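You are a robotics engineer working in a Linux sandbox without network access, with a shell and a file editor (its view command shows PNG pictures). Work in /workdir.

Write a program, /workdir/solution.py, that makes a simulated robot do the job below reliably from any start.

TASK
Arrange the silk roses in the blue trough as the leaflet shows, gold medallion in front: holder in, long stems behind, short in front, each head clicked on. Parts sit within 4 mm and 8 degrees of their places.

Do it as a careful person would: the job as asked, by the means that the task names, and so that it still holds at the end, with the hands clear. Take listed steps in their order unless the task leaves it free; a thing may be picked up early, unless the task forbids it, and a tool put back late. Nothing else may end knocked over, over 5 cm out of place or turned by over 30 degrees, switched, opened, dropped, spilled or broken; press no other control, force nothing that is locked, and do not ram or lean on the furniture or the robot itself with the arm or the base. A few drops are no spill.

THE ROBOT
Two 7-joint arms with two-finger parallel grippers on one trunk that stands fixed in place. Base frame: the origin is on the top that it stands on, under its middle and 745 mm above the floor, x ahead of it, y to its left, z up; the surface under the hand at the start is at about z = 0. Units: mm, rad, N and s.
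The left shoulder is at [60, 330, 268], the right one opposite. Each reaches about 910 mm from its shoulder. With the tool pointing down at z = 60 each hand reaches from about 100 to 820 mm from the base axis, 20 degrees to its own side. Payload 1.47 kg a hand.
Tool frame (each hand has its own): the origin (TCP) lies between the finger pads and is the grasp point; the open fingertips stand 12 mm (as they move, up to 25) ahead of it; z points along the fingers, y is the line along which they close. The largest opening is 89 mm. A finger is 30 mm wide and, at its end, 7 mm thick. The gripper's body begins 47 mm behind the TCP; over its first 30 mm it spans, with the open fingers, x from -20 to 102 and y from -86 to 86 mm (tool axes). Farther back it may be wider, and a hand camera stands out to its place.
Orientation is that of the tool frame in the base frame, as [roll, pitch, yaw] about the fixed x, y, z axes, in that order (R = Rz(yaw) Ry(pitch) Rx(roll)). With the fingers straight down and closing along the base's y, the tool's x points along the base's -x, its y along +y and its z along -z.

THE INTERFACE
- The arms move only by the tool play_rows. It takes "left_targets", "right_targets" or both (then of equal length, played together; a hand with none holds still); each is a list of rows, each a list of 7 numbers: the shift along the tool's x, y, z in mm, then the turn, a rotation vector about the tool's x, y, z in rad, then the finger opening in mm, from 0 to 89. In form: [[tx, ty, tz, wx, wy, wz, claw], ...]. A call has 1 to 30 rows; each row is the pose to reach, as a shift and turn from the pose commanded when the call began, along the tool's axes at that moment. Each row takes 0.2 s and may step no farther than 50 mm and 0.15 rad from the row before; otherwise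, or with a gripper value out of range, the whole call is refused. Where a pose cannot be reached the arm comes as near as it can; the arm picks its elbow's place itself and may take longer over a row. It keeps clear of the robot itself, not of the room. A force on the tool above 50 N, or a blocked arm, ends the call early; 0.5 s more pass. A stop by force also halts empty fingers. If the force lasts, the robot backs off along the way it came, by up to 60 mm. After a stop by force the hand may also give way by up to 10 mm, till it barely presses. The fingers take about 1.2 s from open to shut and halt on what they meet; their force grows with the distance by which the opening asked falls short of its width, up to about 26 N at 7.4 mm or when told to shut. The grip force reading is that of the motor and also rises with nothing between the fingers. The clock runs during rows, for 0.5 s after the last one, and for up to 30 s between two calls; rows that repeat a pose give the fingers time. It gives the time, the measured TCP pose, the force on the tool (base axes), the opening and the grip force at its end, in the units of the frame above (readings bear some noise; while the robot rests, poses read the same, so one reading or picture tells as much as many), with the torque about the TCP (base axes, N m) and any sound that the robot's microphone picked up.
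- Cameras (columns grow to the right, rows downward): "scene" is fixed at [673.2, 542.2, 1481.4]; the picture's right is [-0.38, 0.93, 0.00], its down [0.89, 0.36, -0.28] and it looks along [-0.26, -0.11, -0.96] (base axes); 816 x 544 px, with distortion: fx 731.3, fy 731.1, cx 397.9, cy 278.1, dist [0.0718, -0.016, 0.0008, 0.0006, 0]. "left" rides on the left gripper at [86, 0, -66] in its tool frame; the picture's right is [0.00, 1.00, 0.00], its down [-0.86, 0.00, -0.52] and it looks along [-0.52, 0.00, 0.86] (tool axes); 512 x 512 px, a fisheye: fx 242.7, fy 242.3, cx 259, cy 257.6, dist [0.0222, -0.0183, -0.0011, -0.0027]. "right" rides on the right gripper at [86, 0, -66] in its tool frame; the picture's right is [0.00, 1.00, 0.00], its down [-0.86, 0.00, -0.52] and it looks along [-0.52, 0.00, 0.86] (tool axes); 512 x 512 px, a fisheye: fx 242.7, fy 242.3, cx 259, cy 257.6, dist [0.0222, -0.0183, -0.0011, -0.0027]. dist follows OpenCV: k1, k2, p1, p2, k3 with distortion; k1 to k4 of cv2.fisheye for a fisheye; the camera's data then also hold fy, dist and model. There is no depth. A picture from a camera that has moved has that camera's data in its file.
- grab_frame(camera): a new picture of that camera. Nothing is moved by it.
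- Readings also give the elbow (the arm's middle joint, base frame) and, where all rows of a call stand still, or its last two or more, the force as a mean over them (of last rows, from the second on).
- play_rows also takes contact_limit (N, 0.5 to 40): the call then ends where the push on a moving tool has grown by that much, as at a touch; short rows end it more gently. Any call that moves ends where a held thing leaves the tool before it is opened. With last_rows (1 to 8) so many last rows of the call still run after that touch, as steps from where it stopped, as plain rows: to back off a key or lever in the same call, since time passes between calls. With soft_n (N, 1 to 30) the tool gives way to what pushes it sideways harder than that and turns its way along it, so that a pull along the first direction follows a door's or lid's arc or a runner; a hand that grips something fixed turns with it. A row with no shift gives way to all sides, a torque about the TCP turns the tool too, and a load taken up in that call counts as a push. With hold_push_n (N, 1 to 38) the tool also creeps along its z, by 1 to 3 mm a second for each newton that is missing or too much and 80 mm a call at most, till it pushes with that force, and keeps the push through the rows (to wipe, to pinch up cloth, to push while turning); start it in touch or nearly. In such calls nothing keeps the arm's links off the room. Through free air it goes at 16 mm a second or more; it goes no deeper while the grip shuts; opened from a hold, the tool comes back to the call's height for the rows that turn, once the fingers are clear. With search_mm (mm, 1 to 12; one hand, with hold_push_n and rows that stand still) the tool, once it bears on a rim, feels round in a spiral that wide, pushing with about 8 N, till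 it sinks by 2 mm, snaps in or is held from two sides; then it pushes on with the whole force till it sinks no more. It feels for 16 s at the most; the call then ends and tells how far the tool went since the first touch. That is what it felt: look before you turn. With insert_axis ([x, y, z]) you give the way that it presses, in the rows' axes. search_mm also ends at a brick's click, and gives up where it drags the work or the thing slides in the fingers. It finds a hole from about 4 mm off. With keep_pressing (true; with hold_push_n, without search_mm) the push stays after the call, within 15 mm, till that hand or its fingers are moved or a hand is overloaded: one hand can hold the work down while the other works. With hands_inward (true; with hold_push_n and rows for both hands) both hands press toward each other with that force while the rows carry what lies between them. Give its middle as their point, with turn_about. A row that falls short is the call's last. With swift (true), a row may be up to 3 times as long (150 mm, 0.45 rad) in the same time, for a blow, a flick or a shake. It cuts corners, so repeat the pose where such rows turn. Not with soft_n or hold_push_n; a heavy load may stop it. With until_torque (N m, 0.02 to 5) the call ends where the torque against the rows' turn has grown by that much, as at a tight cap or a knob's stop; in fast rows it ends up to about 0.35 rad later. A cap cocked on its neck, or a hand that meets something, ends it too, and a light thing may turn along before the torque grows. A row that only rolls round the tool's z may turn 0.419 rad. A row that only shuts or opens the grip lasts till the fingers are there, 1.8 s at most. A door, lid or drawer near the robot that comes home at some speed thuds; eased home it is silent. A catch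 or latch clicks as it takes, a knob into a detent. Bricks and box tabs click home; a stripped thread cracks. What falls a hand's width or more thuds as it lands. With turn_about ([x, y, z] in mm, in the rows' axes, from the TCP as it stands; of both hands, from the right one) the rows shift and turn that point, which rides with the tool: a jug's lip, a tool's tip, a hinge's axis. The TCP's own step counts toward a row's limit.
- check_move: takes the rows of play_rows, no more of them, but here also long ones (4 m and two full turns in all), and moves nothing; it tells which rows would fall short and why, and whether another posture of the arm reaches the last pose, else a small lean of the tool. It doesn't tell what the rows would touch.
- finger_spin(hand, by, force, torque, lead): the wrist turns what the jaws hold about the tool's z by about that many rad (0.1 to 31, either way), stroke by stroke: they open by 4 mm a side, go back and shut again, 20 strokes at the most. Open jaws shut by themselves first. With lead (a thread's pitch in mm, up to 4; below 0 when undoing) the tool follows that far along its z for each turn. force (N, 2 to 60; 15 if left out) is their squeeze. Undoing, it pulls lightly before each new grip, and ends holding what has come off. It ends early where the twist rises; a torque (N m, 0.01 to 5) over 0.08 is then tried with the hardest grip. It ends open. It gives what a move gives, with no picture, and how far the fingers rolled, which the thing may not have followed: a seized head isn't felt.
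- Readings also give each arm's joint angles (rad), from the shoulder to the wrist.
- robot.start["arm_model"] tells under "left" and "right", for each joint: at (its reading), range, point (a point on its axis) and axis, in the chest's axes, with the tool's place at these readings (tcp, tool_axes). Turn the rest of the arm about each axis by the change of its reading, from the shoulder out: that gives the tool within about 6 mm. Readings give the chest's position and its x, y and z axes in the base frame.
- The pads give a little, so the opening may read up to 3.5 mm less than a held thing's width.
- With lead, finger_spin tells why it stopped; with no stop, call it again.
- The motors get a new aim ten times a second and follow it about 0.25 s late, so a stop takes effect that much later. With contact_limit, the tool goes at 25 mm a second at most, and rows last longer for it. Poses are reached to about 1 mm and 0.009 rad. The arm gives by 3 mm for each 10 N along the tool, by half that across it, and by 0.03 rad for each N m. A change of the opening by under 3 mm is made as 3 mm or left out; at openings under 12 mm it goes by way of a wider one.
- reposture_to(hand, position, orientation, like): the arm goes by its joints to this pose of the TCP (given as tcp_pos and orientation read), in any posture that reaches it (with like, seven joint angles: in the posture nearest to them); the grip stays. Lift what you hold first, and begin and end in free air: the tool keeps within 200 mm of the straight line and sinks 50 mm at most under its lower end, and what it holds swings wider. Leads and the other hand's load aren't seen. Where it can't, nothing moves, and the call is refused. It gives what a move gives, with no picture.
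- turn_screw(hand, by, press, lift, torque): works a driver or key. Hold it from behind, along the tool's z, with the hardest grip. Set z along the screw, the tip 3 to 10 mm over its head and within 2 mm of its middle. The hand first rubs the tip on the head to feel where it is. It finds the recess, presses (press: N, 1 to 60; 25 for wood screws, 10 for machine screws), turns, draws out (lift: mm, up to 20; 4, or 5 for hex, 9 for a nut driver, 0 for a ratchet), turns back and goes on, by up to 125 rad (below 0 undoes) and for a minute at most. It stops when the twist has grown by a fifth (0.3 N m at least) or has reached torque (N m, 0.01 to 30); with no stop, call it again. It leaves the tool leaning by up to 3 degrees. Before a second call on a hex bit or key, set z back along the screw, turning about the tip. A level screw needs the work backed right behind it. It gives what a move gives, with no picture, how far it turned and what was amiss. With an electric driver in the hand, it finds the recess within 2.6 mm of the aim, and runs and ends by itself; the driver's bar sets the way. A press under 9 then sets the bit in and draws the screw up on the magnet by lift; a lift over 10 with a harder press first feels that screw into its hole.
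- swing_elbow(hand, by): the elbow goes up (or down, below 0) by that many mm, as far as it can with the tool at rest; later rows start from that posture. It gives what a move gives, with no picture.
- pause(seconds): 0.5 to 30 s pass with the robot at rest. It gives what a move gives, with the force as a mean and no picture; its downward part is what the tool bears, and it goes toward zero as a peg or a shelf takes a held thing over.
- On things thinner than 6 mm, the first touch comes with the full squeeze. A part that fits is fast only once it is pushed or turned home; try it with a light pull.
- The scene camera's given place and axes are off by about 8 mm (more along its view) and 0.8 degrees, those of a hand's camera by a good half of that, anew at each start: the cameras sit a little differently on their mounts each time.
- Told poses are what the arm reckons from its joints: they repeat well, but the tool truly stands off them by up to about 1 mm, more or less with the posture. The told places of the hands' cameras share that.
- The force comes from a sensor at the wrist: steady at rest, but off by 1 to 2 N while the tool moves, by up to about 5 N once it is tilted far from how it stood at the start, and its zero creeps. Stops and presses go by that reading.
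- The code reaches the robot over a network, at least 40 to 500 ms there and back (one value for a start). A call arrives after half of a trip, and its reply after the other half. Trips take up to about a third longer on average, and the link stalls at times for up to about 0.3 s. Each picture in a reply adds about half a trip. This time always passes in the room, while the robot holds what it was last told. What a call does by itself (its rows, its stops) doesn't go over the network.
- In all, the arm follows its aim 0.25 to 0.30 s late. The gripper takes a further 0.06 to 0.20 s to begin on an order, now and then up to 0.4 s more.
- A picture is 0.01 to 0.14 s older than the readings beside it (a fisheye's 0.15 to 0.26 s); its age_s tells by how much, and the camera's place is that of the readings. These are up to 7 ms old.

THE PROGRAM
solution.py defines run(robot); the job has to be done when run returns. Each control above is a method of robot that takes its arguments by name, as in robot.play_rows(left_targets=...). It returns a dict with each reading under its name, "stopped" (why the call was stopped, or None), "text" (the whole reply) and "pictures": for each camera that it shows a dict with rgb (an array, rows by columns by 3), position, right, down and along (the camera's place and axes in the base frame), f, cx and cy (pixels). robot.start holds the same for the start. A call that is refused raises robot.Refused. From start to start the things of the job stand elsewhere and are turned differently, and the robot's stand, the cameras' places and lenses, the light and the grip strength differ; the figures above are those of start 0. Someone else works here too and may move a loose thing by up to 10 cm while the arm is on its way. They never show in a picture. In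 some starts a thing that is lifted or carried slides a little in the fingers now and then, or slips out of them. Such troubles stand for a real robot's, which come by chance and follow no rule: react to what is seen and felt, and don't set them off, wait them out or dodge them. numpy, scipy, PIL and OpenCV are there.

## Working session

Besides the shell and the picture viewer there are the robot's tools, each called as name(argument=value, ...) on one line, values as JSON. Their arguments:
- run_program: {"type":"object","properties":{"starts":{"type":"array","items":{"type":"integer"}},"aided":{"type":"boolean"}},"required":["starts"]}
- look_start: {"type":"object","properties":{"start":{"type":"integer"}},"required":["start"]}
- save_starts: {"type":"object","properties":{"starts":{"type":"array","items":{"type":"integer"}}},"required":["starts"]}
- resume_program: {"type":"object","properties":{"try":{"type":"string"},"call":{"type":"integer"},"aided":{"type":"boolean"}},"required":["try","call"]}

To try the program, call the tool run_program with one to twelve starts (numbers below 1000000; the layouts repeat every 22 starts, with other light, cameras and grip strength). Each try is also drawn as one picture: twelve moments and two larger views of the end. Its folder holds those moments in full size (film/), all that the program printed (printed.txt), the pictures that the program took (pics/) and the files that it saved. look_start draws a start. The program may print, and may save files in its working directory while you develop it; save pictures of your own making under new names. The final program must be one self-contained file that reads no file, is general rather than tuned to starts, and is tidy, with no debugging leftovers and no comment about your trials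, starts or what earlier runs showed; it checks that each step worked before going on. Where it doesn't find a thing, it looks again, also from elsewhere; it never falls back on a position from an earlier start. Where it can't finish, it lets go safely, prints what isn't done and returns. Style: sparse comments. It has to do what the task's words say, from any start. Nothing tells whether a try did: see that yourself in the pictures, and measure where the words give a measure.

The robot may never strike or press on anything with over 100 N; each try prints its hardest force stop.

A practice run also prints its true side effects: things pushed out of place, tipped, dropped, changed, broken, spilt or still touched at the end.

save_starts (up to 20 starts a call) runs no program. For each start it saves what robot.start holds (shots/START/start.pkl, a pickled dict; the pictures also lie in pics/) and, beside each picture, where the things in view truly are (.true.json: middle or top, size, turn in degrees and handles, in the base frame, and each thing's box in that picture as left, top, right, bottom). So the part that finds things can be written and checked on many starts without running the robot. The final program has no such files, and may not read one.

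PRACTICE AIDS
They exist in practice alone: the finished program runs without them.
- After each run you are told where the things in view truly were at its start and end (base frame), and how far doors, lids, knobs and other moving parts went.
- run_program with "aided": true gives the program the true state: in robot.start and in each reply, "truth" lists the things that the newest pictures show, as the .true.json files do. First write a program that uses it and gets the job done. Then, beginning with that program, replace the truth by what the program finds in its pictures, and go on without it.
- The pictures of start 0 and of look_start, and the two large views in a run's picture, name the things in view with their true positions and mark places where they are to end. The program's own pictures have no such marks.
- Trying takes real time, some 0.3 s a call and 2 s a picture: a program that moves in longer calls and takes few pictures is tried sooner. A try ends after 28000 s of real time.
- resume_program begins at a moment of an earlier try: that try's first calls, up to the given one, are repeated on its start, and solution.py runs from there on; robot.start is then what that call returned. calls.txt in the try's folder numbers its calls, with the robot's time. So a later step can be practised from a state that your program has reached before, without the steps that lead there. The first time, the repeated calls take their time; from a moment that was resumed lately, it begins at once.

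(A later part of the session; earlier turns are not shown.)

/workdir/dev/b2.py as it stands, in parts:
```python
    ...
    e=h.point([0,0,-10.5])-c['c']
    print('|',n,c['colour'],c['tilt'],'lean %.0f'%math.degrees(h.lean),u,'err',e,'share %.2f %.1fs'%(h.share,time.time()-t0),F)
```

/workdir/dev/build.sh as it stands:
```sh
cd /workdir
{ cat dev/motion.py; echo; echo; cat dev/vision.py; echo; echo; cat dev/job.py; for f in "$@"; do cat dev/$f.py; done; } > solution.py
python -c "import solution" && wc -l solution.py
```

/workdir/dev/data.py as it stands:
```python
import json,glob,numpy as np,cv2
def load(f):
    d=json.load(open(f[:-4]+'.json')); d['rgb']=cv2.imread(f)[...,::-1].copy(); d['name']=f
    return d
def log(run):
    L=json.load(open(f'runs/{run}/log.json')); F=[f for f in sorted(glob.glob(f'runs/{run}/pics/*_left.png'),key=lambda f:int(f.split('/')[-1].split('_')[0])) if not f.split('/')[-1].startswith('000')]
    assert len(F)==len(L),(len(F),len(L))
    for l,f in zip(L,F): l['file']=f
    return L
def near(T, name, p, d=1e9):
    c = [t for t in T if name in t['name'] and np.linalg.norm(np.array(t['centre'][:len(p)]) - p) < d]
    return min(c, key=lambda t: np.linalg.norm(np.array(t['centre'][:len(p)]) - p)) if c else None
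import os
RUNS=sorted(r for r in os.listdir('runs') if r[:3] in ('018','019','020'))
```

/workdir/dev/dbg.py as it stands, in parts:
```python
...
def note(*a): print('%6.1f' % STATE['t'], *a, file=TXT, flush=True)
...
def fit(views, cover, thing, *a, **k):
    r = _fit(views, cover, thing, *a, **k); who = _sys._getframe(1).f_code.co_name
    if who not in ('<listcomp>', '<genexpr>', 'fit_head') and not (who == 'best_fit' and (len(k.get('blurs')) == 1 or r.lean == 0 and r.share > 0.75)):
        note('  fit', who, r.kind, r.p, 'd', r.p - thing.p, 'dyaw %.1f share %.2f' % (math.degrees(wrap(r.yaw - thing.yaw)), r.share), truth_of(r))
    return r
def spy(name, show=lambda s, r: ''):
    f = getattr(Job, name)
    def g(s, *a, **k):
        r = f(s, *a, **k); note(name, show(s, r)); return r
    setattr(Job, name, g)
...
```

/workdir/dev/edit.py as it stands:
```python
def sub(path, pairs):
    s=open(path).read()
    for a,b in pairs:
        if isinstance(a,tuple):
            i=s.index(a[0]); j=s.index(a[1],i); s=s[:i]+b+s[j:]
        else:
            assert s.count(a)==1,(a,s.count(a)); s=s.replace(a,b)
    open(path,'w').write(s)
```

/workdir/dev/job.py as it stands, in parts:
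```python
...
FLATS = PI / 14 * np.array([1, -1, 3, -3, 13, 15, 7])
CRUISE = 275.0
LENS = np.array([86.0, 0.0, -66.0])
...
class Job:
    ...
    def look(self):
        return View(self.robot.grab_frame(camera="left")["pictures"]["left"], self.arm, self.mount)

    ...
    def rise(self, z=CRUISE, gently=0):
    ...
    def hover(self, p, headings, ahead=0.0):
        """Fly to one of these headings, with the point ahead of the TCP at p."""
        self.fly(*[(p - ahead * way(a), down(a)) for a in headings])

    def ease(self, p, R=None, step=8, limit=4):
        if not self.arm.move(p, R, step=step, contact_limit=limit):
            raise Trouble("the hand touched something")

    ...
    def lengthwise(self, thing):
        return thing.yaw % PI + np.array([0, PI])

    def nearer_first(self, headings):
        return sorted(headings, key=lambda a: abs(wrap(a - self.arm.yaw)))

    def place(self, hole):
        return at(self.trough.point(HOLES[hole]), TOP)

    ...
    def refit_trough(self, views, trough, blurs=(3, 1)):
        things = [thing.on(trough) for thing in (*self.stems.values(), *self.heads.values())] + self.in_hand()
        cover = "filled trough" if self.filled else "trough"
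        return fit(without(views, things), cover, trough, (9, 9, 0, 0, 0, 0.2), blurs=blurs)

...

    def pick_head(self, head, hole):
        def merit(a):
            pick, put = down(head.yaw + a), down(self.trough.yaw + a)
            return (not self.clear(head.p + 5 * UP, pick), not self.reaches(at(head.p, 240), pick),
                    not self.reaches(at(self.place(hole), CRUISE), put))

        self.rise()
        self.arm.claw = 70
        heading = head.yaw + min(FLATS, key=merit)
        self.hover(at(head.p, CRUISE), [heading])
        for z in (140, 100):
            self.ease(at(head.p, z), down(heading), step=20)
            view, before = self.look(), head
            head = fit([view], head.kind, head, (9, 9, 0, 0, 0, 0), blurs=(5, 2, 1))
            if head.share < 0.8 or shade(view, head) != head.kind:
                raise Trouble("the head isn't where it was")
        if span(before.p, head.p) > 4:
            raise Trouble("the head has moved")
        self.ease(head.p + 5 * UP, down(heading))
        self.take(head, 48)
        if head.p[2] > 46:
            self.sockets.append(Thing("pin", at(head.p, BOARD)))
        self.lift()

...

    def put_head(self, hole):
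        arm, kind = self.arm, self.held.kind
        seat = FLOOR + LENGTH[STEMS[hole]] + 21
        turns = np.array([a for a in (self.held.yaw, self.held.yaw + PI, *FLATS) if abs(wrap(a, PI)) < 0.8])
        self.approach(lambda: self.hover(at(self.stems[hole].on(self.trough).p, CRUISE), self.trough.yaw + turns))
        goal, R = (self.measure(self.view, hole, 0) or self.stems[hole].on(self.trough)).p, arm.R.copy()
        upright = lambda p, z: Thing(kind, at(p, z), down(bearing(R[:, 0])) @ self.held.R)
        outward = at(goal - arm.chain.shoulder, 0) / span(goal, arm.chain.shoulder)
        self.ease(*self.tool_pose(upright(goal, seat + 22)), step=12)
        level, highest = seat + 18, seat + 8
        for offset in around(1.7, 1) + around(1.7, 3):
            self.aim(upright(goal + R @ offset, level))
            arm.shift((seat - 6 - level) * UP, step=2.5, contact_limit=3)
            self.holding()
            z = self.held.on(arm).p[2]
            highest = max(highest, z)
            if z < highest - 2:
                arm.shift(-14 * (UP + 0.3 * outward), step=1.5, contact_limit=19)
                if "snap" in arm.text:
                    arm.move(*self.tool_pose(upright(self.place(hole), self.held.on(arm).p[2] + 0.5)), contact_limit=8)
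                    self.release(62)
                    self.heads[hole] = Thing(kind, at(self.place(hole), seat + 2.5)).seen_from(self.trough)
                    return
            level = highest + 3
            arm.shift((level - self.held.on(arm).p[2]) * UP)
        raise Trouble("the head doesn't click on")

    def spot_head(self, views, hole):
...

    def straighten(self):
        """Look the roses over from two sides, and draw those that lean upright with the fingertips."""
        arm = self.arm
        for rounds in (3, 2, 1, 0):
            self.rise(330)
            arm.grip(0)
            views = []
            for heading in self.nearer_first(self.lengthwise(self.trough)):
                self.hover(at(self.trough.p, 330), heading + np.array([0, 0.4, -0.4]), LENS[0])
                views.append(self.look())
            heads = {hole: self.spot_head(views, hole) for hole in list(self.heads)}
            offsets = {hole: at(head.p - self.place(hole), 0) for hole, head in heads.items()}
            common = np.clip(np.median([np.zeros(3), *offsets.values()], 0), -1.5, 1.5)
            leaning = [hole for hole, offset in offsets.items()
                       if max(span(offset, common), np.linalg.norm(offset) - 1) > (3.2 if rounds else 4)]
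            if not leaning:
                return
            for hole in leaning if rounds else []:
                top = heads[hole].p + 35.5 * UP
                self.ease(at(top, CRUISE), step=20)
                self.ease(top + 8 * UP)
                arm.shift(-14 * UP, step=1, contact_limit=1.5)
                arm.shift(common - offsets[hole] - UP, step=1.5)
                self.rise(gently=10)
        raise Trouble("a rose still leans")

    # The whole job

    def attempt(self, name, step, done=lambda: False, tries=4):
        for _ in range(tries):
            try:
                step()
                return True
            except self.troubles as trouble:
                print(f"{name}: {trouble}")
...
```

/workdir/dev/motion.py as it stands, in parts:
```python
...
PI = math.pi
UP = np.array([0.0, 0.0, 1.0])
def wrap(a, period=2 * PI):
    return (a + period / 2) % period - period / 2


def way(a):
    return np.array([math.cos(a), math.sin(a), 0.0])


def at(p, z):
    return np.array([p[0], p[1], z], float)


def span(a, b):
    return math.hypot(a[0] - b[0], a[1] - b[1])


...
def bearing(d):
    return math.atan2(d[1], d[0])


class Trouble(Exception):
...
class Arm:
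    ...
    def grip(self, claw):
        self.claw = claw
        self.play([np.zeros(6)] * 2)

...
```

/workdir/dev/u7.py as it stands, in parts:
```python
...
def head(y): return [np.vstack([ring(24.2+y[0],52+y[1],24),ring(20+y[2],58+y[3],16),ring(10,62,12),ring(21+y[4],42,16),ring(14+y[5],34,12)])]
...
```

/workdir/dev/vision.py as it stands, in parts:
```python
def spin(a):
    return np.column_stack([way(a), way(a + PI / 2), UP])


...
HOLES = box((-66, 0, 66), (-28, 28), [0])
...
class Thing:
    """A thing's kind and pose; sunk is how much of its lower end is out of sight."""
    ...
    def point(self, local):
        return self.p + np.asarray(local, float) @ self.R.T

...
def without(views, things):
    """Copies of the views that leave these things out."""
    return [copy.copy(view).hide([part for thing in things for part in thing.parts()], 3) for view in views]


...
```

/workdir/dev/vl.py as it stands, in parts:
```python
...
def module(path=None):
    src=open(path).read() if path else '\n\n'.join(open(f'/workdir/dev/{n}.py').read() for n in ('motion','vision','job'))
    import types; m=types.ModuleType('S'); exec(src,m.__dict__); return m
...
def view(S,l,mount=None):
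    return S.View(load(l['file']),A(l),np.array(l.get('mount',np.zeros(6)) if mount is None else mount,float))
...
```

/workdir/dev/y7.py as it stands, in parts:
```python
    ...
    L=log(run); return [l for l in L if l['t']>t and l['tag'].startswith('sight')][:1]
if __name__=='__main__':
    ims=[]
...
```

```bash
cd /workdir; cat dev/xlib.py | head -60; echo ----; cat dev/vl.py | head -40; ls -d runs/* | sed 's/_start.*//' | uniq -c | tail -32 | tr '\n' ' '; ls runs/087_start2202
```

```text
import math, json, time
import numpy as np
import cv2
from scipy.spatial.transform import Rotation as Rot

def down(yaw):
    """tool pointing down, tool x along base heading yaw"""
    c, s = math.cos(yaw), math.sin(yaw)
    return np.array([[c, s, 0], [s, -c, 0], [0, 0, -1.0]])

def rotv(v):
    return Rot.from_rotvec(v).as_matrix()

class Arm:
    def __init__(s, robot, side):
        s.r, s.side = robot, side
        s.take(robot.start)
        s.cp, s.cR = s.p.copy(), s.R.copy()
        s.claw = min(89, s.gap)
    def take(s, rep):
        s.rep = rep
        s.p = np.array(rep[s.side + '_tcp_pos'], float)
        s.R = Rot.from_euler('xyz', rep[s.side + '_orientation']).as_matrix()
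        s.gap = rep[s.side + '_finger_gap']
        s.F = np.array(rep[s.side + '_ft_force'], float)
        s.q = np.array(rep[s.side + '_joint angles'], float)
    def rows(s, p, R, claw, step=40, turn=0.14, rv=None):
        d = s.cR.T @ (np.array(p, float) - s.cp)
        w = Rot.from_matrix(s.cR.T @ R).as_rotvec() if rv is None else rv
        n = max(1, math.ceil(np.linalg.norm(d) / step), math.ceil(np.linalg.norm(w) / turn))
        return [list(d * k / n) + list(w * k / n) + [claw] for k in range(1, n + 1)]
    def play(s, rows, **kw):
        rep = s.r.play_rows(**{s.side + '_targets': [[float(x) for x in r] for r in rows]}, **kw)
        s.take(rep)
        s.claw = rows[-1][6]
        if rep['stopped'] or kw.get('hold_push_n') or kw.get('soft_n'):
            pass
            s.cp, s.cR = s.p.copy(), s.R.copy()
        else:
            s.cp = s.cp + s.cR @ np.array(rows[-1][:3])
            s.cR = s.cR @ rotv(rows[-1][3:6])
        return rep
    def go(s, p=None, R=None, claw=None, step=40, hold=0, **kw):
        p = s.cp if p is None else p
        R = s.cR if R is None else R
        claw = s.claw if claw is None else claw
        rows = s.rows(p, R, claw, step)
        rows += [rows[-1]] * hold
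        rep = s.play(rows[:30], **kw)
        if len(rows) > 30 and not rep['stopped']:
            return s.go(p, R, claw, step, hold, **kw)
        if kw: print(s.side, 'go', np.round(p, 1), 'at', s.p, 'F', s.F, 'gap', s.gap)
        if not rep['stopped'] and not kw and np.linalg.norm(s.p - p) > 6: raise RuntimeError(rep['text'])
        return rep
    def look(s):
        return s.r.grab_frame(camera=s.side)

CAM_P = np.array([86., 0, -66])
CAM_A = np.array([-0.5171, 0, 0.856])
def cam_pose(pos, target, xhint):
----
import sys,json,glob,math,numpy as np,cv2,importlib.util
sys.path.insert(0,'/workdir/dev'); sys.path.insert(0,'/workdir')
from data import load, log
def module(path=None):
    src=open(path).read() if path else '\n\n'.join(open(f'/workdir/dev/{n}.py').read() for n in ('motion','vision','job'))
    import types; m=types.ModuleType('S'); exec(src,m.__dict__); return m
class A:
    def __init__(s,l):
        s.p=np.array(l['p']); s.gap=l['gap']
        c,n=math.cos(l['yaw']),math.sin(l['yaw'])
        s.R=np.array(l['R']) if 'R' in l else np.array([[c,n,0],[n,-c,0],[0,0,-1.]]); s.yaw=l['yaw']
def view(S,l,mount=None):
    return S.View(load(l['file']),A(l),np.array(l.get('mount',np.zeros(6)) if mount is None else mount,float))
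def show(ims,out,cols=3,scale=1):
    ims=[np.dstack([np.clip(i,0,1)*255]*3).astype('uint8') if i.ndim==2 else i for i in ims]
    ims=[cv2.resize(i,None,fx=scale,fy=scale,interpolation=cv2.INTER_AREA) for i in ims]
    while len(ims)%cols: ims.append(np.zeros_like(ims[0]))
    cv2.imwrite(out,np.vstack([np.hstack(ims[i:i+cols]) for i in range(0,len(ims),cols)])[...,::-1])
      8 runs/046       6 runs/047       6 runs/048      11 runs/049       1 runs/050      10 runs/061       5 runs/062       6 runs/063       6 runs/064       6 runs/065       6 runs/066      12 runs/067       2 runs/068       6 runs/069       4 runs/070       8 runs/071       1 runs/072       5 runs/073       4 runs/074       1 runs/075       1 runs/076       1 runs/077       1 runs/078       1 runs/079       3 runs/080       1 runs/081       6 runs/082       5 runs/083       4 runs/084       3 runs/085      11 runs/086       2 runs/087 calls.txt
dbg.txt
film
film.png
log.json
pics
printed.txt
solution.py
```

```bash
cd /workdir; cat dev/data.py; cat > dev/m1.py <<'E'
import sys,glob,json,re
from vl import *
S=module()
np.set_printoptions(precision=1,suppress=True,linewidth=200)
rows=[]
for d in sorted(glob.glob('/workdir/runs/0[4-9]*')):
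    try: L=log(d)
    except Exception as e: continue
    if not L or not L[-1]['truth']: continue
    idx=[k for k,l in enumerate(L) if l['tag'].startswith('straighten')]
    if len(idx)<2 or 'placed' not in L[idx[0]] or len(L[idx[0]]['placed'])<12: continue
    for tagk,l in (('first',L[idx[0]]),('last',L[idx[-1]])):
        T=l['truth']; tr=[t for t in T if 'trough' in t['name']]
        H=[t for t in T if 'silk' in t['name']]; ho=[t for t in T if 'holder' in t['name']]
        if not tr or len(H)<6: continue
        F=S.Thing('trough',S.at(tr[0]['centre'],0),S.spin(math.radians(tr[0]['yaw'])))
        P=F.point(S.HOLES); off=np.array([min((np.array(h['centre'])-p for h in H),key=lambda v:np.hypot(*v[:2])) for p in P])[:,:2]
        if tagk=='last': print(d[14:],len(idx),'max %.1f'%np.linalg.norm(off,axis=1).max(),'mean',off.mean(0),np.linalg.norm(off,axis=1)); rows.append(np.linalg.norm(off,axis=1).max())
print(len(rows),np.sort(rows))
E
cd dev; python m1.py
```

```text
import json,glob,numpy as np,cv2
def load(f):
    d=json.load(open(f[:-4]+'.json')); d['rgb']=cv2.imread(f)[...,::-1].copy(); d['name']=f
    return d
def log(run):
    L=json.load(open(f'runs/{run}/log.json')); F=[f for f in sorted(glob.glob(f'runs/{run}/pics/*_left.png'),key=lambda f:int(f.split('/')[-1].split('_')[0])) if not f.split('/')[-1].startswith('000')]
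    assert len(F)==len(L),(len(F),len(L))
    for l,f in zip(L,F): l['file']=f
    return L
def near(T, name, p, d=1e9):
    c = [t for t in T if name in t['name'] and np.linalg.norm(np.array(t['centre'][:len(p)]) - p) < d]
    return min(c, key=lambda t: np.linalg.norm(np.array(t['centre'][:len(p)]) - p)) if c else None
import os
RUNS=sorted(r for r in os.listdir('runs') if r[:3] in ('018','019','020'))Traceback (most recent call last):
  File "/workdir/dev/m1.py", line 2, in <module>
    from vl import *
  File "/workdir/dev/vl.py", line 3, in <module>
    from data import load, log
  File "/workdir/dev/data.py", line 14, in <module>
    RUNS=sorted(r for r in os.listdir('runs') if r[:3] in ('018','019','020'))
                           ~~~~~~~~~~^^^^^^^^
FileNotFoundError: [Errno 2] No such file or directory: 'runs'
```

```bash
cd /workdir; sed -i "s#glob.glob('/workdir/runs/0\[4-9\]\*')#glob.glob('runs/0[4-9]*')#; s#L=log(d)#L=log(d[5:])#; s#d\[14:\]#d[5:]#" dev/m1.py; PYTHONPATH=dev python dev/m1.py
```

```text
Traceback (most recent call last):
  File "/workdir/dev/m1.py", line 2, in <module>
    from vl import *
  File "/workdir/dev/vl.py", line 1, in <module>
    import sys,json,glob,math,numpy as np,cv2,importlib.util
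ModuleNotFoundError: No module named 'cv2'
```

```bash
cd /workdir; python dev/m1.py
```

```text
040_start16 2 max 1.4 mean [-0.5  0.7] [1.4 1.4 1.  0.  1.  1. ]
040_start19 2 max 2.5 mean [1.5 1.2] [2.  2.  2.1 2.5 1.7 1.6]
040_start20 2 max 1.3 mean [-0.3 -0.2] [1.3 0.  1.2 0.6 1.  1. ]
040_start319 2 max 3.8 mean [-1.7 -1.8] [1.3 2.  2.9 3.  2.3 3.8]
040_start330 2 max 1.7 mean [-0.7  0.5] [1.2 0.6 1.7 1.3 1.6 0.6]
040_start4 6 max 3.2 mean [2.8 0.5] [2.9 2.9 3.  3.  2.2 3.2]
040_start42 2 max 1.6 mean [ 0.2 -0.2] [1.6 1.  1.6 1.2 1.  1.3]
040_start64 4 max 2.3 mean [0.  0.7] [1.6 2.3 1.2 1.6 1.4 2.3]
046_start418 2 max 2.2 mean [-0.2  0.3] [2.2 0.7 0.9 0.5 1.7 0.6]
046_start427 2 max 0.8 mean [-0.2  0.5] [0.6 0.7 0.5 0.5 0.8 0.8]
046_start428 4 max 2.9 mean [-2.   0.8] [2.9 2.  2.3 2.2 1.4 2.6]
046_start429 2 max 3.7 mean [-1.7  0.7] [1.  0.9 2.2 1.6 3.7 2.5]
046_start432 2 max 2.5 mean [-1.2  0.7] [1.3 2.2 2.5 2.1 0.5 0.5]
046_start434 2 max 2.0 mean [-0.5  0.5] [1.  1.4 1.  1.  1.  2. ]
046_start436 4 max 2.8 mean [-1.5 -1.2] [1.4 1.4 2.2 2.2 1.4 2.8]
046_start438 2 max 1.6 mean [-0.7  0.7] [1.6 1.4 1.2 0.6 0.  1.3]
061_start1019 2 max 2.9 mean [1.2 0.3] [2.9 2.7 1.4 1.  1.3 1.7]
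061_start1070 2 max 1.3 mean [0.8 0.5] [1.  1.  1.1 1.1 1.3 0.5]
061_start1112 2 max 3.2 mean [ 1.8 -0.2] [1.  1.4 1.  2.2 3.2 3. ]
061_start1128 2 max 3.4 mean [-2.5  1.3] [2.8 2.8 3.3 3.4 2.6 2.2]
061_start1133 4 max 3.6 mean [-1.8  0. ] [1.9 0.6 3.5 1.6 2.5 3.6]
061_start1140 2 max 2.2 mean [-1.5 -0.5] [1.  1.4 2.  1.4 2.2 2. ]
061_start1142 2 max 1.3 mean [0.3 0.7] [1.  1.  0.5 1.3 1.  1.1]
061_start1198 2 max 2.2 mean [-1.5  0.7] [1.7 2.  1.  2.  2.  2.2]
061_start458 4 max 2.0 mean [0.8 0.3] [0.  1.4 0.  2.  1.  1.4]
063_start1001 2 max 1.9 mean [-1.  -0.3] [1.9 0.6 1.6 1.6 0.6 0.5]
063_start1008 4 max 2.8 mean [-1.  -1.8] [1.4 2.  2.  2.2 2.8 2.8]
063_start1013 2 max 1.0 mean [-0.2 -0. ] [0.7 0.3 1.  1.  0.7 0.7]
063_start1137 2 max 2.0 mean [-0.5  0.5] [0.9 0.9 1.6 1.4 2.  0.8]
064_start1002 2 max 2.2 mean [-1.8  0.7] [2.  1.4 2.  2.2 2.2 2.2]
064_start1005 8 max 2.9 mean [-1.2  2. ] [1.7 2.5 2.7 2.3 2.  2.9]
064_start1008 4 max 3.2 mean [ 1.3 -0.2] [1.  0.  1.4 1.4 3.2 2. ]
064_start1010 4 max 3.0 mean [0.2 2. ] [2.9 3.  1.5 2.6 1.  1.7]
064_start1015 6 max 2.6 mean [-0.5 -0.3] [0.5 1.3 0.5 1.1 1.3 2.6]
064_start1021 2 max 2.1 mean [-1.3  0.5] [1.6 0.7 2.  2.1 0.7 1.6]
065_start1003 4 max 1.8 mean [0.3 0.8] [0.9 1.  1.  1.  1.5 1.8]
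065_start1005 2 max 1.9 mean [1.  0.2] [0.8 1.9 0.4 1.6 1.3 0.5]
065_start1008 2 max 1.4 mean [-0.3 -0.3] [0.  0.  1.4 0.  1.4 0. ]
065_start1010 2 max 3.2 mean [-1.   1.7] [3.2 2.9 1.5 1.6 1.  2.7]
065_start1012 6 max 1.9 mean [-0.3 -0.2] [1.9 1.5 1.1 1.3 1.2 1.7]
065_start1015 2 max 3.5 mean [2.2 0.8] [3.5 3.2 1.8 2.1 2.4 1.9]
068_start680 4 max 3.3 mean [ 1.5 -1.2] [0.7 2.2 1.8 3.3 1.4 2.5]
070_start660 2 max 2.7 mean [-1.7  0.7] [2.7 1.6 2.6 1.5 1.6 1.1]
070_start669 2 max 2.6 mean [ 1.3 -0.2] [2.6 2.5 1.1 2.  0.7 0.6]
070_start671 2 max 2.2 mean [-0.7 -1.2] [1.3 1.4 1.5 2.2 1.7 1. ]
070_start680 2 max 2.7 mean [-0.7  1.8] [1.  2.  2.7 2.7 1.4 2.2]
082_start1003 4 max 3.7 mean [-2.3  0.7] [1.5 1.7 3.1 2.3 2.5 3.7]
082_start1006 2 max 1.4 mean [-0.7 -0.5] [1.  1.  1.4 0.  1.  1.4]
082_start1140 2 max 2.2 mean [ 0.7 -1.8] [2.2 1.4 2.  2.2 2.  2.2]
082_start120 4 max 3.1 mean [-2.2 -1. ] [2.4 3.1 3.  2.4 1.  2.6]
082_start19 2 max 1.6 mean [-0.2  1.2] [1.5 0.7 1.5 1.5 1.6 0.8]
082_start674 4 max 2.8 mean [-0.8  2. ] [2.8 1.9 2.7 2.7 1.5 1.7]
084_start1035 2 max 2.0 mean [-0.7  0.7] [1.2 2.  1.  1.  0.3 1.1]
084_start1044 2 max 3.0 mean [2.2 0.3] [2.2 3.  2.1 2.1 1.4 2.9]
084_start1052 2 max 1.4 mean [-0.5  0. ] [1.  1.  1.4 1.  0.  0. ]
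084_start1053 4 max 2.7 mean [-0.2  1.3] [1.5 2.1 0.5 2.7 1.7 1.6]
085_start1052 2 max 2.2 mean [-1.5 -0.5] [1.  2.2 2.  1.4 2.  1.4]
085_start1053 2 max 2.4 mean [0.7 1.5] [2.4 2.  1.8 1.8 1.6 0.8]
087_start2202 2 max 2.2 mean [-0.8  1.2] [1.7 1.7 1.8 0.5 2.2 1.5]
087_start2210 4 max 3.0 mean [-2.2  0.3] [1.9 2.2 3.  2.1 2.  2.2]
60 [0.8 1.  1.3 1.3 1.3 1.4 1.4 1.4 1.4 1.6 1.6 1.6 1.7 1.8 1.9 1.9 1.9 2.  2.  2.  2.  2.1 2.2 2.2 2.2 2.2 2.2 2.2 2.2 2.2 2.3 2.4 2.5 2.5 2.6 2.6 2.7 2.7 2.7 2.8 2.8 2.8 2.9 2.9 2.9 3.  3.  3.  3.1
 3.2 3.2 3.2 3.2 3.3 3.4 3.5 3.6 3.7 3.7 3.8]
```

```bash
cd /workdir; cat > dev/m2.py <<'E'
import sys,glob,json,re,pickle
from vl import *
from multiprocessing import Pool
S=module()
np.set_printoptions(precision=1,suppress=True,linewidth=200)
def one(d):
    try: L=log(d[5:])
    except Exception as e: return
    if not L or not L[-1]['truth']: return
    idx=[k for k,l in enumerate(L) if l['tag'].startswith('straighten')]
    if len(idx)<2 or 'placed' not in L[idx[0]] or len(L[idx[0]]['placed'])<12: return
    ls=[L[k] for k in idx[-2:]]; l=ls[-1]
    T=l['truth']; tr=[t for t in T if 'trough' in t['name']]; H=[t for t in T if 'silk' in t['name']]
    if not tr or len(H)<6: return
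    F=S.Thing('trough',S.at(tr[0]['centre'],0),S.spin(math.radians(tr[0]['yaw'])))
    P=F.point(S.HOLES); hs=np.array([min((np.array(h['centre']) for h in H),key=lambda v:S.span(v,p)) for p in P])
    true=(hs-P)[:,:2]
    placed=[S.Thing(k,p,np.array(R)) for k,p,R in l['placed']]
    heads=[t for t in placed if t.kind not in S.LENGTH]
    heads=[min(heads,key=lambda h:S.span(h.p,p)) for p in P]
    mid=np.mean([h.p for h in heads],0); yaw=S.bearing(heads[4].p+heads[5].p-heads[0].p-heads[1].p)
    old=S.Thing('trough',S.at(mid,0),S.spin(yaw))
    V=[view(S,x) for x in ls]
    seen=[S.fit(S.without(V,[o for o in heads if o is not h]),h.kind,h,(4,4,0,0,0,0)) for h in heads]
    sp=np.array([h.p for h in seen])
    new=S.fit(S.without(V,placed),'filled trough',old,(9,9,0,0,0,0.2))
    res={'old':(sp-old.point(S.HOLES))[:,:2]-true,'new':(sp-new.point(S.HOLES))[:,:2]-true}
    return d[5:],res,true,F.R,new.share,S.wrap(ls[0]['yaw']-ls[1]['yaw'])
if __name__=='__main__':
    R=[r for r in Pool(8).map(one,sorted(glob.glob('runs/0[4-9]*'))) if r]
    for n,res,true,FR,share,dy in R: print(n,'true',true.mean(0),'old',res['old'].mean(0),'new',res['new'].mean(0),'%.2f %.1f'%(share,dy))
    for k in ('old','new'):
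        E=np.array([r[1][k]@r[3][:2,:2] for r in R]); print(k,'bias',E.mean(0).round(2).tolist(),'\n  sd mean',E.mean(1).std(0).round(2).tolist(),'sd each',E.std(0).mean(0).round(2).tolist())
E
nproc; python dev/m2.py
```

```text
2
040_start16 true [-0.5  0.7] old [0.2 0.7] new [0.  4.1] 0.99 -3.1
040_start19 true [1.5 1.2] old [-0.8 -0.1] new [-0.7 -4.1] 0.99 -3.1
040_start20 true [-0.3 -0.2] old [-0.1  0. ] new [-0.7 -1.8] 0.99 -3.1
040_start319 true [-1.7 -1.8] old [-0.6  0.7] new [-1.3  1.8] 0.98 3.1
040_start330 true [-0.7  0.5] old [-0.8 -0.2] new [ 0.1 -0.3] 0.99 3.1
040_start4 true [2.8 0.5] old [-0.  -0.4] new [-0.4  2.2] 0.98 -3.1
040_start42 true [ 0.2 -0.2] old [-0.7 -0.7] new [-2.1 -1.6] 0.99 3.1
040_start64 true [0.  0.7] old [ 0.9 -1.4] new [2.5 2. ] 0.99 3.1
046_start418 true [-0.2  0.3] old [ 0.1 -0.2] new [0.2 0.6] 0.99 3.1
046_start427 true [-0.2  0.5] old [-0.6  0.4] new [-0.4 -0.9] 0.99 3.1
046_start428 true [-2.   0.8] old [-0.5 -0.6] new [-0.7  1.8] 0.98 -3.1
046_start429 true [-1.7  0.7] old [-0.4 -1.1] new [-0.3 -1.5] 0.98 3.1
046_start432 true [-1.2  0.7] old [0.1 0.1] new [0.2 0.6] 0.99 -3.1
046_start434 true [-0.5  0.5] old [0.1 0.1] new [-0.  -2.2] 0.99 -3.1
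046_start436 true [-1.5 -1.2] old [-0.1  1.4] new [-0.6 -2.5] 0.99 -3.1
046_start438 true [-0.7  0.7] old [-0.6 -0.1] new [-1.1 -0.7] 0.99 -3.1
061_start1019 true [1.2 0.3] old [-0.6 -0.1] new [-0.5  0.6] 0.99 -3.1
061_start1070 true [0.8 0.5] old [-0.1 -0.5] new [-0.1 -0.4] 0.99 -3.1
061_start1112 true [ 1.8 -0.2] old [-0.7  0.3] new [-0.5 -0.2] 0.98 3.1
061_start1128 true [-2.5  1.3] old [ 0.2 -0.1] new [0.3 1.2] 0.99 -3.1
061_start1133 true [-1.8  0. ] old [-0.4 -0.4] new [-1.3  2.4] 0.98 -3.1
061_start1140 true [-1.5 -0.5] old [-0.9  0.3] new [-0.5 -1.5] 0.98 3.1
061_start1142 true [0.3 0.7] old [0.  0.5] new [-1.2 -0.8] 0.99 -3.1
061_start1198 true [-1.5  0.7] old [-0.3 -0.1] new [-0.1 -1.9] 0.98 3.1
061_start458 true [0.8 0.3] old [-0.4 -0.2] new [-0.3 -3. ] 0.99 3.1
063_start1001 true [-1.  -0.3] old [0.1 0.5] new [ 0.3 -0.7] 0.99 3.1
063_start1008 true [-1.  -1.8] old [-0.9  0.5] new [-0.7  2.3] 0.99 3.1
063_start1013 true [-0.2 -0. ] old [-0.1  0.4] new [ 0.4 -1.8] 0.99 3.1
063_start1137 true [-0.5  0.5] old [-0.5 -0.1] new [-0.2 -0.2] 0.99 3.1
064_start1002 true [-1.8  0.7] old [-0.9  0.7] new [-0.6  0. ] 0.98 -3.1
064_start1005 true [-1.2  2. ] old [-1.2  0.8] new [0.1 2.8] 0.95 3.1
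064_start1008 true [ 1.3 -0.2] old [-0.8  0.9] new [-0.5 -1.8] 0.99 -3.1
064_start1010 true [0.2 2. ] old [-0.1 -0.1] new [-0.1  0.2] 0.99 3.1
064_start1015 true [-0.5 -0.3] old [0.3 0.3] new [-0.   0.8] 0.99 -3.1
064_start1021 true [-1.3  0.5] old [-0.5  0.7] new [-0.5 -0.2] 0.98 3.1
065_start1003 true [0.3 0.8] old [ 0.7 -0.5] new [0.3 0.6] 0.99 -3.1
065_start1005 true [1.  0.2] old [ 0.8 -1.8] new [0.3 0.4] 0.99 2.7
065_start1008 true [-0.3 -0.3] old [-0.9  0.8] new [-0.3 -0.3] 0.99 -3.1
065_start1010 true [-1.   1.7] old [ 0.6 -0.6] new [1.3 1.3] 0.99 -3.1
065_start1012 true [-0.3 -0.2] old [0.5 0.7] new [-0.2  0.8] 0.99 -3.1
065_start1015 true [2.2 0.8] old [-0.5 -0.5] new [ 0.3 -3.6] 0.99 3.1
068_start680 true [ 1.5 -1.2] old [-0.7 -0.8] new [-1.8 -1.5] 0.98 3.1
070_start660 true [-1.7  0.7] old [-0.1 -0.7] new [ 0.9 -0.3] 0.99 -3.1
070_start669 true [ 1.3 -0.2] old [-0.3  0.7] new [-0.4 -0.1] 0.99 -3.1
070_start671 true [-0.7 -1.2] old [-0.2 -0.2] new [-0.4  0.5] 0.99 -3.1
070_start680 true [-0.7  1.8] old [-0.7 -0.7] new [-1.5 -1.1] 0.99 -3.1
082_start1003 true [-2.3  0.7] old [ 0.3 -0.7] new [0.8 2.1] 0.99 -3.1
082_start1006 true [-0.7 -0.5] old [0.4 0.9] new [0.7 5.3] 0.99 -3.1
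082_start1140 true [ 0.7 -1.8] old [-0.7  0. ] new [-0.2  0.4] 0.99 -3.1
082_start120 true [-2.2 -1. ] old [-0.7 -0.8] new [-1.9  4. ] 0.97 -3.1
082_start19 true [-0.2  1.2] old [0.5 0.6] new [-0.2 -1.3] 0.99 3.1
082_start674 true [-0.8  2. ] old [-0.2 -0.5] new [ 0.3 -0.8] 0.99 3.1
084_start1035 true [-0.7  0.7] old [-0.5 -0.2] new [-0.3 -0.5] 0.99 -3.1
084_start1044 true [2.2 0.3] old [-1.8 -0.4] new [-0.3  0.4] 0.99 3.1
084_start1052 true [-0.5  0. ] old [-0.7 -0.7] new [-0.6 -4.1] 0.99 3.1
084_start1053 true [-0.2  1.3] old [-0.7  0.9] new [-0.2  2.6] 0.97 3.1
085_start1052 true [-1.5 -0.5] old [-0.4  0.3] new [-0.5  4.4] 0.99 3.1
085_start1053 true [0.7 1.5] old [ 0.1 -1. ] new [-0.3 -0.2] 0.98 -3.1
087_start2202 true [-0.8  1.2] old [-0.2 -1. ] new [-0.4 -2.4] 0.99 -3.1
087_start2210 true [-2.2  0.3] old [-0.  -1.1] new [-0.8 -0.7] 0.98 3.1
old bias [[-0.38, -0.14], [0.13, -0.16], [0.21, 0.79], [-0.02, 0.01], [0.52, -0.18], [-0.14, -0.07]] 
  sd mean [0.61, 0.63] sd each [0.69, 0.78]
new bias [[-0.83, -0.1], [-0.26, -0.12], [-0.24, 0.76], [-0.42, -0.01], [0.07, -0.26], [-0.54, -0.15]] 
  sd mean [2.05, 0.43] sd each [2.08, 0.61]
```

```bash
cd /workdir; tail -42 runs/086_start2202/calls.txt | tr '\n' ';'; echo; grep -n "straighten" -A14 runs/087_start2210/dbg.txt | cut -c1-170 | tail -50
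```

```text
420 649.5 s play_rows;421 651.1 s play_rows;422 653.4 s play_rows;423 655.0 s reposture_to;424 655.1 s grab_frame;425 658.1 s play_rows;426 659.1 s play_rows;427 661.4 s play_rows;428 663.8 s play_rows;429 664.7 s play_rows;430 666.1 s play_rows;431 667.4 s play_rows;432 667.5 s grab_frame;433 668.5 s play_rows;434 672.0 s reposture_to;435 678.1 s play_rows;436 678.2 s grab_frame;437 680.6 s play_rows;438 680.7 s grab_frame;439 683.2 s play_rows;440 684.9 s play_rows;441 686.7 s play_rows;442 688.9 s play_rows;443 690.9 s reposture_to;444 692.9 s reposture_to;445 693.0 s grab_frame;446 696.0 s play_rows;447 697.0 s play_rows;448 698.1 s play_rows;449 699.2 s play_rows;450 701.6 s play_rows;451 703.9 s play_rows;452 704.8 s play_rows;453 706.3 s play_rows;454 707.5 s play_rows;455 707.7 s grab_frame;456 709.2 s play_rows;457 711.3 s play_rows;458 713.0 s reposture_to;459 713.2 s grab_frame;460 716.9 s reposture_to;461 717.0 s grab_frame;
282: 685.4 look 97 straighten<attempt [234.  411.3 330.4] -1.31 0.0
283: 689.1 look 98 straighten<attempt [278.9 244.8 330.1] 1.83 0.0
284- 689.1   fit spot_head pink [210.77 384.37 160.5 ] d [-2.13  0.18  0.  ] dyaw 0.0 share 0.91 err [-0.23 -0.63  0.  ] yaw 77.0 tilt 0.0/0
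285- 689.1   fit spot_head yellow [227.74 320.9  160.5 ] d [-2.15  0.49  0.  ] dyaw 0.0 share 0.93 err [ 0.74 -0.1   0.  ] yaw 77.0 tilt 0.0/0
286- 689.1   fit spot_head pink [244.5  256.12 160.5 ] d [-2.38 -0.51  0.  ] dyaw 0.0 share 0.95 err [-0.5  -0.88  0.  ] yaw 76.0 tilt 0.0/0
287- 689.1   fit spot_head white [262.69 393.13 195.5 ] d [-4.32 -5.47  0.  ] dyaw 0.0 share 0.98 err [ 0.69 -0.87  0.  ] yaw 76.0 tilt 0.0/3
288- 689.1   fit spot_head red [281.19 334.13 195.5 ] d [-2.81 -0.7   0.  ] dyaw 0.0 share 0.92 err [-0.81 -0.87  0.  ] yaw 77.0 tilt 0.0/0
289- 689.1   fit spot_head white [298.97 270.82 195.5 ] d [-2.02 -0.23  0.  ] dyaw 0.0 share 0.92 err [-1.03 -0.18  0.  ] yaw 76.0 tilt 0.0/0
290- 701.3   X [262.8 392.7 230. ] [-0.7 -0.3  1.2] ["stopped in row 12 (left hand): the force on the tool changed by as much as was asked; the commanded pose now lies on
291: 708.4 look 99 straighten<attempt [279.1 244.3 329.4] 1.83 0.0
292: 712.0 look 100 straighten<attempt [234.5 410.4 330. ] -1.31 0.0
293- 712.0   fit spot_head pink [211.13 383.52 160.5 ] d [-1.77 -0.67  0.  ] dyaw 0.0 share 0.90 err [ 0.13 -1.48  0.  ] yaw 77.0 tilt 0.0/0
294- 712.0   fit spot_head yellow [227.76 320.12 160.5 ] d [-2.13 -0.29  0.  ] dyaw 0.0 share 0.91 err [ 0.76 -0.88  0.  ] yaw 77.0 tilt 0.0/0
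295- 712.0   fit spot_head pink [244.46 255.32 160.5 ] d [-2.42 -1.31  0.  ] dyaw 0.0 share 0.94 err [-0.54 -1.68  0.  ] yaw 76.0 tilt 0.0/0
296- 712.0   fit spot_head white [265.54 398.47 195.5 ] d [-1.47 -0.13  0.  ] dyaw 0.0 share 0.96 err [ 0.54 -1.53  0.  ] yaw 76.0 tilt 0.0/0
297- 712.0   fit spot_head red [281.24 333.36 195.5 ] d [-2.76 -1.46  0.  ] dyaw 0.0 share 0.92 err [-0.76 -1.64  0.  ] yaw 77.0 tilt 0.0/0
298- 712.0   fit spot_head white [298.43 270.09 195.5 ] d [-2.56 -0.96  0.  ] dyaw 0.0 share 0.92 err [-0.57 -1.91  0.  ] yaw 76.0 tilt 0.0/0
299- 712.0 look 101 run_<run [234.5 410.4 330. ] -1.31 0.0
```

```bash
cd /workdir; cat > dev/m3.py <<'E'
import sys,glob,json,re
from vl import *
S=module()
np.set_printoptions(precision=1,suppress=True,linewidth=200)
al=[];hy=[]
for d in sorted(sum((glob.glob('runs/'+a+'*') for a in sys.argv[1:]),[])):
    try: L=json.load(open(d+'/log.json'))
    except Exception as e: continue
    if not L or not L[-1]['truth'] or len(L[-1].get('placed',[]))<12: continue
    def yaws(l,key='stem'):
        T=l['truth']; tr=[t for t in T if 'trough' in t['name']]
        if not tr: return np.full(6,np.nan)
        F=S.Thing('trough',S.at(tr[0]['centre'],0),S.spin(math.radians(tr[0]['yaw']))); out=[]
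        for p in F.point(S.HOLES):
            c=[t for t in T if key in t['name'] and 'holder' not in t['name'] and S.span(t['centre'],p)<10]
            out.append(S.wrap(c[0]['yaw']-tr[0]['yaw'],180) if c else np.nan)
        return np.array(out)
    k=[i for i,l in enumerate(L) if l['tag'].startswith('put_head') or l['tag'].startswith('pick_head')][0]
    before=np.full(6,np.nan)
    for l in L[:k+3]:
        y=yaws(l); before=np.where(np.isfinite(y),y,before)
    after=before.copy()
    for l in L[k:]:
        y=yaws(l); after=np.where(np.isfinite(y),y,after)
    h=yaws(L[-1],'silk')
    al.append((before,after)); hy.append(h)
    if np.nanmax(abs(after))>3.5 or np.nanmax(abs(h))>3.5: print(d[5:],before,after,'heads',h)
A=np.array(al); print(len(A),'rms before/after',np.sqrt(np.nanmean(A**2,(0,2))),np.unique(abs(A[:,1]),return_counts=True))
E
python dev/m3.py 04 06 07 08
```

```text
040_start16 [0. 0. 3. 1. 1. 0.] [-2.  0.  2.  0.  0.  0.] heads [ -1.   0. -12.   0.  -1.   1.]
040_start19 [1. 1. 0. 0. 1. 1.] [1. 1. 0. 1. 0. 1.] heads [-10.  -9.  -9. -10.  -2.  -1.]
040_start330 [ 1. -2.  1.  0.  1.  0.] [ 1. -3.  1.  0.  1. -1.] heads [ 2.  1.  2.  2. 12.  1.]
040_start4 [ 1. -1. -1. -1.  0. -2.] [ 2. -1. -1.  0.  0. -1.] heads [12. -1.  0.  0.  0.  0.]
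040_start42 [-2.  3. -1.  0.  0.  0.] [-2.  3. -2.  0. -1. -1.] heads [  2. -13. -11. -10.  -1.  -8.]
040_start64 [ 0.  1. -1.  0.  0.  0.] [-1.  0. -1. -1. -1. -1.] heads [ -8. -10.  -2.  -2.  -2.  -2.]Traceback (most recent call last):
  File "/workdir/dev/m3.py", line 18, in <module>
    k=[i for i,l in enumerate(L) if l['tag'].startswith('put_head') or l['tag'].startswith('pick_head')][0]
      ~~~~~~~~~~~~~~~~~~~~~~~~~~~~~~~~~~~~~~~~~~~~~~~~~~~~~~~~~~~~~~~~~~~~~~~~~~~~~~~~~~~~~~~~~~~~~~~~~~^^^
IndexError: list index out of range
```

```bash
cd /workdir; sed -i "s/startswith('pick_head')\]\[0\]/startswith('pick_head')]\n    if not k: continue\n    k=k[0]/" dev/m3.py; python dev/m3.py 046 06 07 08
```

```text
046_start418 [1. 1. 0. 0. 1. 0.] [1. 2. 1. 1. 1. 1.] heads [1. 1. 2. 1. 7. 1.]
046_start427 [ 0.  0.  1.  0. -1.  0.] [ 0.  0.  1.  0. -1.  0.] heads [0. 1. 1. 1. 0. 8.]
046_start428 [-1.  4.  0.  4.  4.  5.] [0. 5. 1. 5. 4. 6.] heads [-13.  -1.   0.  -1.  -1.  -1.]
046_start429 [-1. -1.  0. -2.  0. -1.] [-1. -2. -1. -2.  0. -2.] heads [40.  0.  0.  1.  0.  1.]
046_start438 [ 0.  0. -1.  0.  0.  0.] [ 0.  0. -1.  0.  0.  0.] heads [ -1.   0.   9.  -1.  -1. -12.]
061_start1133 [ 0. -2. -1. -1. -1. -2.] [ 0. -3.  0. -3. -2. -2.] heads [40.  0. 12.  0.  0.  1.]
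061_start1140 [ 1. -2.  0.  0.  2.  0.] [ 2. -1.  0.  0.  2. -1.] heads [ 0.  0. 12.  0. 12. -1.]
061_start1198 [ 2. -1.  0. -1.  0. -1.] [ 2. -1.  0. -1.  0. -1.] heads [ 2. 13.  2.  2.  2. 12.]
062_start1005 [1. 1. 1. 1. 1. 1.] [ 40. -32.   1.  66.   1. -49.] heads [nan nan nan nan nan nan]
062_start1008 [16. -1. -1.  0.  0.  0.] [16. -1. -1. 35.  0. -3.] heads [nan nan nan nan nan nan]
063_start1001 [ 0.  0. -1.  2.  2. -2.] [ 0.  1. -1.  2.  2. -3.] heads [ 41.  74.   0.   1.  12. -75.]
063_start1008 [ 0. -1. -1.  1.  0.  0.] [  1.   0.  -1.   1.   0. -10.] heads [  0.   0.   0. -15.   0.  -7.]
063_start1013 [ 0. -1.  1. -1.  0. -1.] [ 0. -1.  1. -1.  1. -1.] heads [12.  1.  1. 51.  2. 72.]
063_start1137 [ 0. -1.  0. -1.  1. -1.] [-1. -1. -1. -1.  1. -1.] heads [ 0.  1. 74.  0.  0.  1.]
064_start1002 [0. 0. 0. 1. 0. 0.] [1. 0. 1. 1. 1. 0.] heads [  0.  -1.  -1. -70. -16.  45.]
064_start1005 [ 0.  0. -1.  1. -1.  0.] [  0.  -3.  -2.  -2.  -3. -13.] heads [  0.  -2.  -1.  62. -48.  74.]
064_start1008 [0. 0. 0. 0. 0. 0.] [ 0.  0. -1.  0.  0.  1.] heads [ -1.   0.  -1.  15.   0. -17.]
064_start1010 [ 0. -2. -1.  0. -1. -1.] [ 0. -2. -4.  1. -1. -1.] heads [ -1.  12.  -4.  45. -16. -46.]
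064_start1015 [0. 0. 0. 0. 0. 1.] [2. 0. 0. 1. 0. 1.] heads [ 2. 12.  2.  4.  1.  4.]
064_start1021 [ 1. -1.  1.  0.  0. -1.] [ 1. -1.  1. -1.  0. -1.] heads [  1. -46.   0.   0.   1. -13.]
065_start1003 [0. 1. 1. 1. 1. 1.] [-1.  0.  0.  0.  0.  1.] heads [  0.   0. -43.   3.  -9.   1.]
065_start1005 [0. 0. 1. 1. 1. 1.] [0. 0. 1. 1. 1. 1.] heads [  0.   0.   1. -50.   1.  45.]
065_start1008 [ 1.  0. -1.  0.  0. -1.] [ 1.  0. -1.  0.  0. -1.] heads [  0.   0.   0. -45.   0.   0.]
065_start1010 [-1.  0.  0. -1.  0.  0.] [-1. -1. -2. -1. -1. -1.] heads [ -1.  -1.  -1.   3. -74.   0.]
065_start1012 [1. 0. 0. 0. 1. 0.] [ 0.  0. -1. -1.  1.  1.] heads [  3.   0. -77.  12. -45.   1.]
065_start1015 [ 0. -1.  0.  0.  0.  0.] [ 0. -1.  1.  0.  0.  0.] heads [ 1. 11.  1.  2.  1. 14.]
068_start680 [-1. -1.  0.  0. -1. -1.] [-1. -1.  1.  0.  0. -1.] heads [  0.   0.   0. -12.   0.  -1.]
084_start1035 [-1.  0.  1.  0.  3. -1.] [-4. -3.  1.  0.  3. -1.] heads [ -3.  -2.  57.  -5.  -2. -77.]
084_start1044 [0. 0. 0. 0. 1. 1.] [0. 0. 0. 0. 0. 0.] heads [ -2.  -1.  -1.  -1. -58. -87.]
084_start1052 [ 1.  0.  0. -1.  0.  0.] [ 7.  0. -2. -1.  1. -1.] heads [-41.  -2.  -3.  -4. -84.  -1.]
084_start1053 [0. 0. 0. 1. 0. 0.] [ 0.  2.  0. 11. -2. 10.] heads [  0. -66.   1.  18.  -3. -59.]
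085_start1052 [ 1.  0.  0. -1. -1.  0.] [ 1.  0.  0.  0. -1.  0.] heads [-5. 88. -1. -1. -3. -1.]
085_start1053 [0. 0. 0. 0. 0. 0.] [0. 1. 1. 1. 0. 1.] heads [  0.  16.   1. -76.   0.  21.]
56 rms before/after [1.3 5.9] (array([ 0.,  1.,  2.,  3.,  4.,  5.,  6.,  7., 10., 11., 13., 16., 32., 35., 40., 49., 66.]), array([132, 152,  24,  11,   3,   2,   1,   1,   2,   1,   1,   1,   1,   1,   1,   1,   1]))/workdir/dev/m3.py:29: RuntimeWarning: All-NaN slice encountered
  if np.nanmax(abs(after))>3.5 or np.nanmax(abs(h))>3.5: print(d[5:],before,after,'heads',h)
```

```bash
cd /workdir/dev; PYTHONPATH=.:$PYTHONPATH python - <<'E'
from edit import sub
sub('job.py', [(('    def straighten(self):', '    # The whole job'), '''    def look_over(self):
        """The heads as seen from two opposite sides."""
        self.rise(330)
        self.arm.grip(0)
        views = []
        for heading in self.nearer_first(self.lengthwise(self.trough)):
            self.hover(at(self.trough.p, 330), heading + np.array([0, 0.4, -0.4]), LENS[0])
            views.append(self.look())
        return {hole: self.spot_head(views, hole) for hole in list(self.heads)}

    def draw_upright(self, head, shift):
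        top = head.p + 35.5 * UP
        self.ease(at(top, CRUISE), step=20)
        self.ease(top + 8 * UP)
        self.arm.shift(-14 * UP, step=1, contact_limit=1.5)
        self.arm.shift(shift - UP, step=1.5)
        self.rise(gently=10)

    def draw_holder(self, head, offset, common):
        """Draw the holder by a back rose, which goes beyond its place by the play of the stem in its hole."""
        arm, play = self.arm, 1.5 * common / np.linalg.norm(common)
        arm.grip(70)
        self.hover(at(head.p, CRUISE), self.nearer_first(self.trough.yaw + FLATS[[0, 1, 4, 5]]))
        self.ease(head.p + 5 * UP)
        arm.grip(0)
        for shift in (-offset - play, play):
            arm.shift(shift, step=1.5, settle=1, contact_limit=8)
        arm.grip(70)
        self.rise(gently=30)

    def straighten(self):
        """Draw roses that lean upright with the fingertips, and the holder to the middle if all stand aside."""
        for rounds in (4, 3, 2, 1, 0):
            heads = self.look_over()
            offsets = {hole: at(head.p - self.place(hole), 0) for hole, head in heads.items()}
            common = np.median([np.zeros(3), *offsets.values()], 0)
            amiss = [hole for hole, offset in offsets.items()
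                     if max(span(offset, common), np.linalg.norm(offset)) > (3 if rounds else 4)]
            if not amiss:
                return
            leaning = [hole for hole in amiss if span(offsets[hole], common) > 2]
            for hole in leaning if rounds else []:
                self.draw_upright(heads[hole], common - offsets[hole])
            if rounds and not leaning and 3 in heads:
                self.draw_holder(heads[3], offsets[3], common)
        raise Trouble("a rose is still off its place")

''')])
E
sed -n '/def look_over/,/def attempt/p' job.py | tail -12
cat > cent.py <<'E'


def true_offsets(s):
    T = STATE['truth']; tr = [t for t in T if 'trough' in t['name']][0]; H = [t for t in T if 'silk' in t['name']]
    F = Thing('trough', at(tr['centre'], 0), spin(math.radians(tr['yaw']))); P = F.point(HOLES)
    hs = [min(H, key=lambda h: span(h['centre'], p)) for p in P]
    off = np.array([np.array(h['centre']) - p for h, p in zip(hs, P)])[:, :2]
    return 'true mean %s each %s tilt %s z %s yaw %s trough %s' % (off.mean(0).round(1), np.linalg.norm(off, axis=1).round(1), [int(h['tilt']) for h in hs], [int(h['centre'][2]) for h in hs][3], int(wrap(hs[3]['yaw'] - tr['yaw'], 180)), tr['centre'][:2])
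_lo = Job.look_over
def lo(s):
    heads = _lo(s); off = np.array([(heads[h].p - s.place(h))[:2] for h in sorted(heads)])
    note('CENT seen', np.median(off, 0).round(1), np.linalg.norm(off, axis=1).round(1), true_offsets(s)); return heads
Job.look_over = lo
spy('draw_holder', lambda s, r: 'CENT'); spy('draw_upright', lambda s, r: 'CENT')
_st = Job.straighten
def st(s):
    _st(s)
    rng = np.random.default_rng(int(STATE['t']))
    for k in range(4):
        heads = s.look_over(); d = 4.0 * way(rng.uniform(0, 2 * PI))
        note('CENT ---- displace', d[:2])
        s.draw_holder(heads[3], at(heads[3].p - s.place(3), 0) - d, -d)
        try: _st(s)
        except Trouble: note('CENT FAILED')
Job.straighten = st
E
cd ..; sh dev/build.sh dbg cent
```

```text
            if not amiss:
                return
            leaning = [hole for hole in amiss if span(offsets[hole], common) > 2]
            for hole in leaning if rounds else []:
                self.draw_upright(heads[hole], common - offsets[hole])
            if rounds and not leaning and 3 in heads:
                self.draw_holder(heads[3], offsets[3], common)
        raise Trouble("a rose is still off its place")

    # The whole job

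    def attempt(self, name, step, done=lambda: False, tries=4):
1557 solution.py
```

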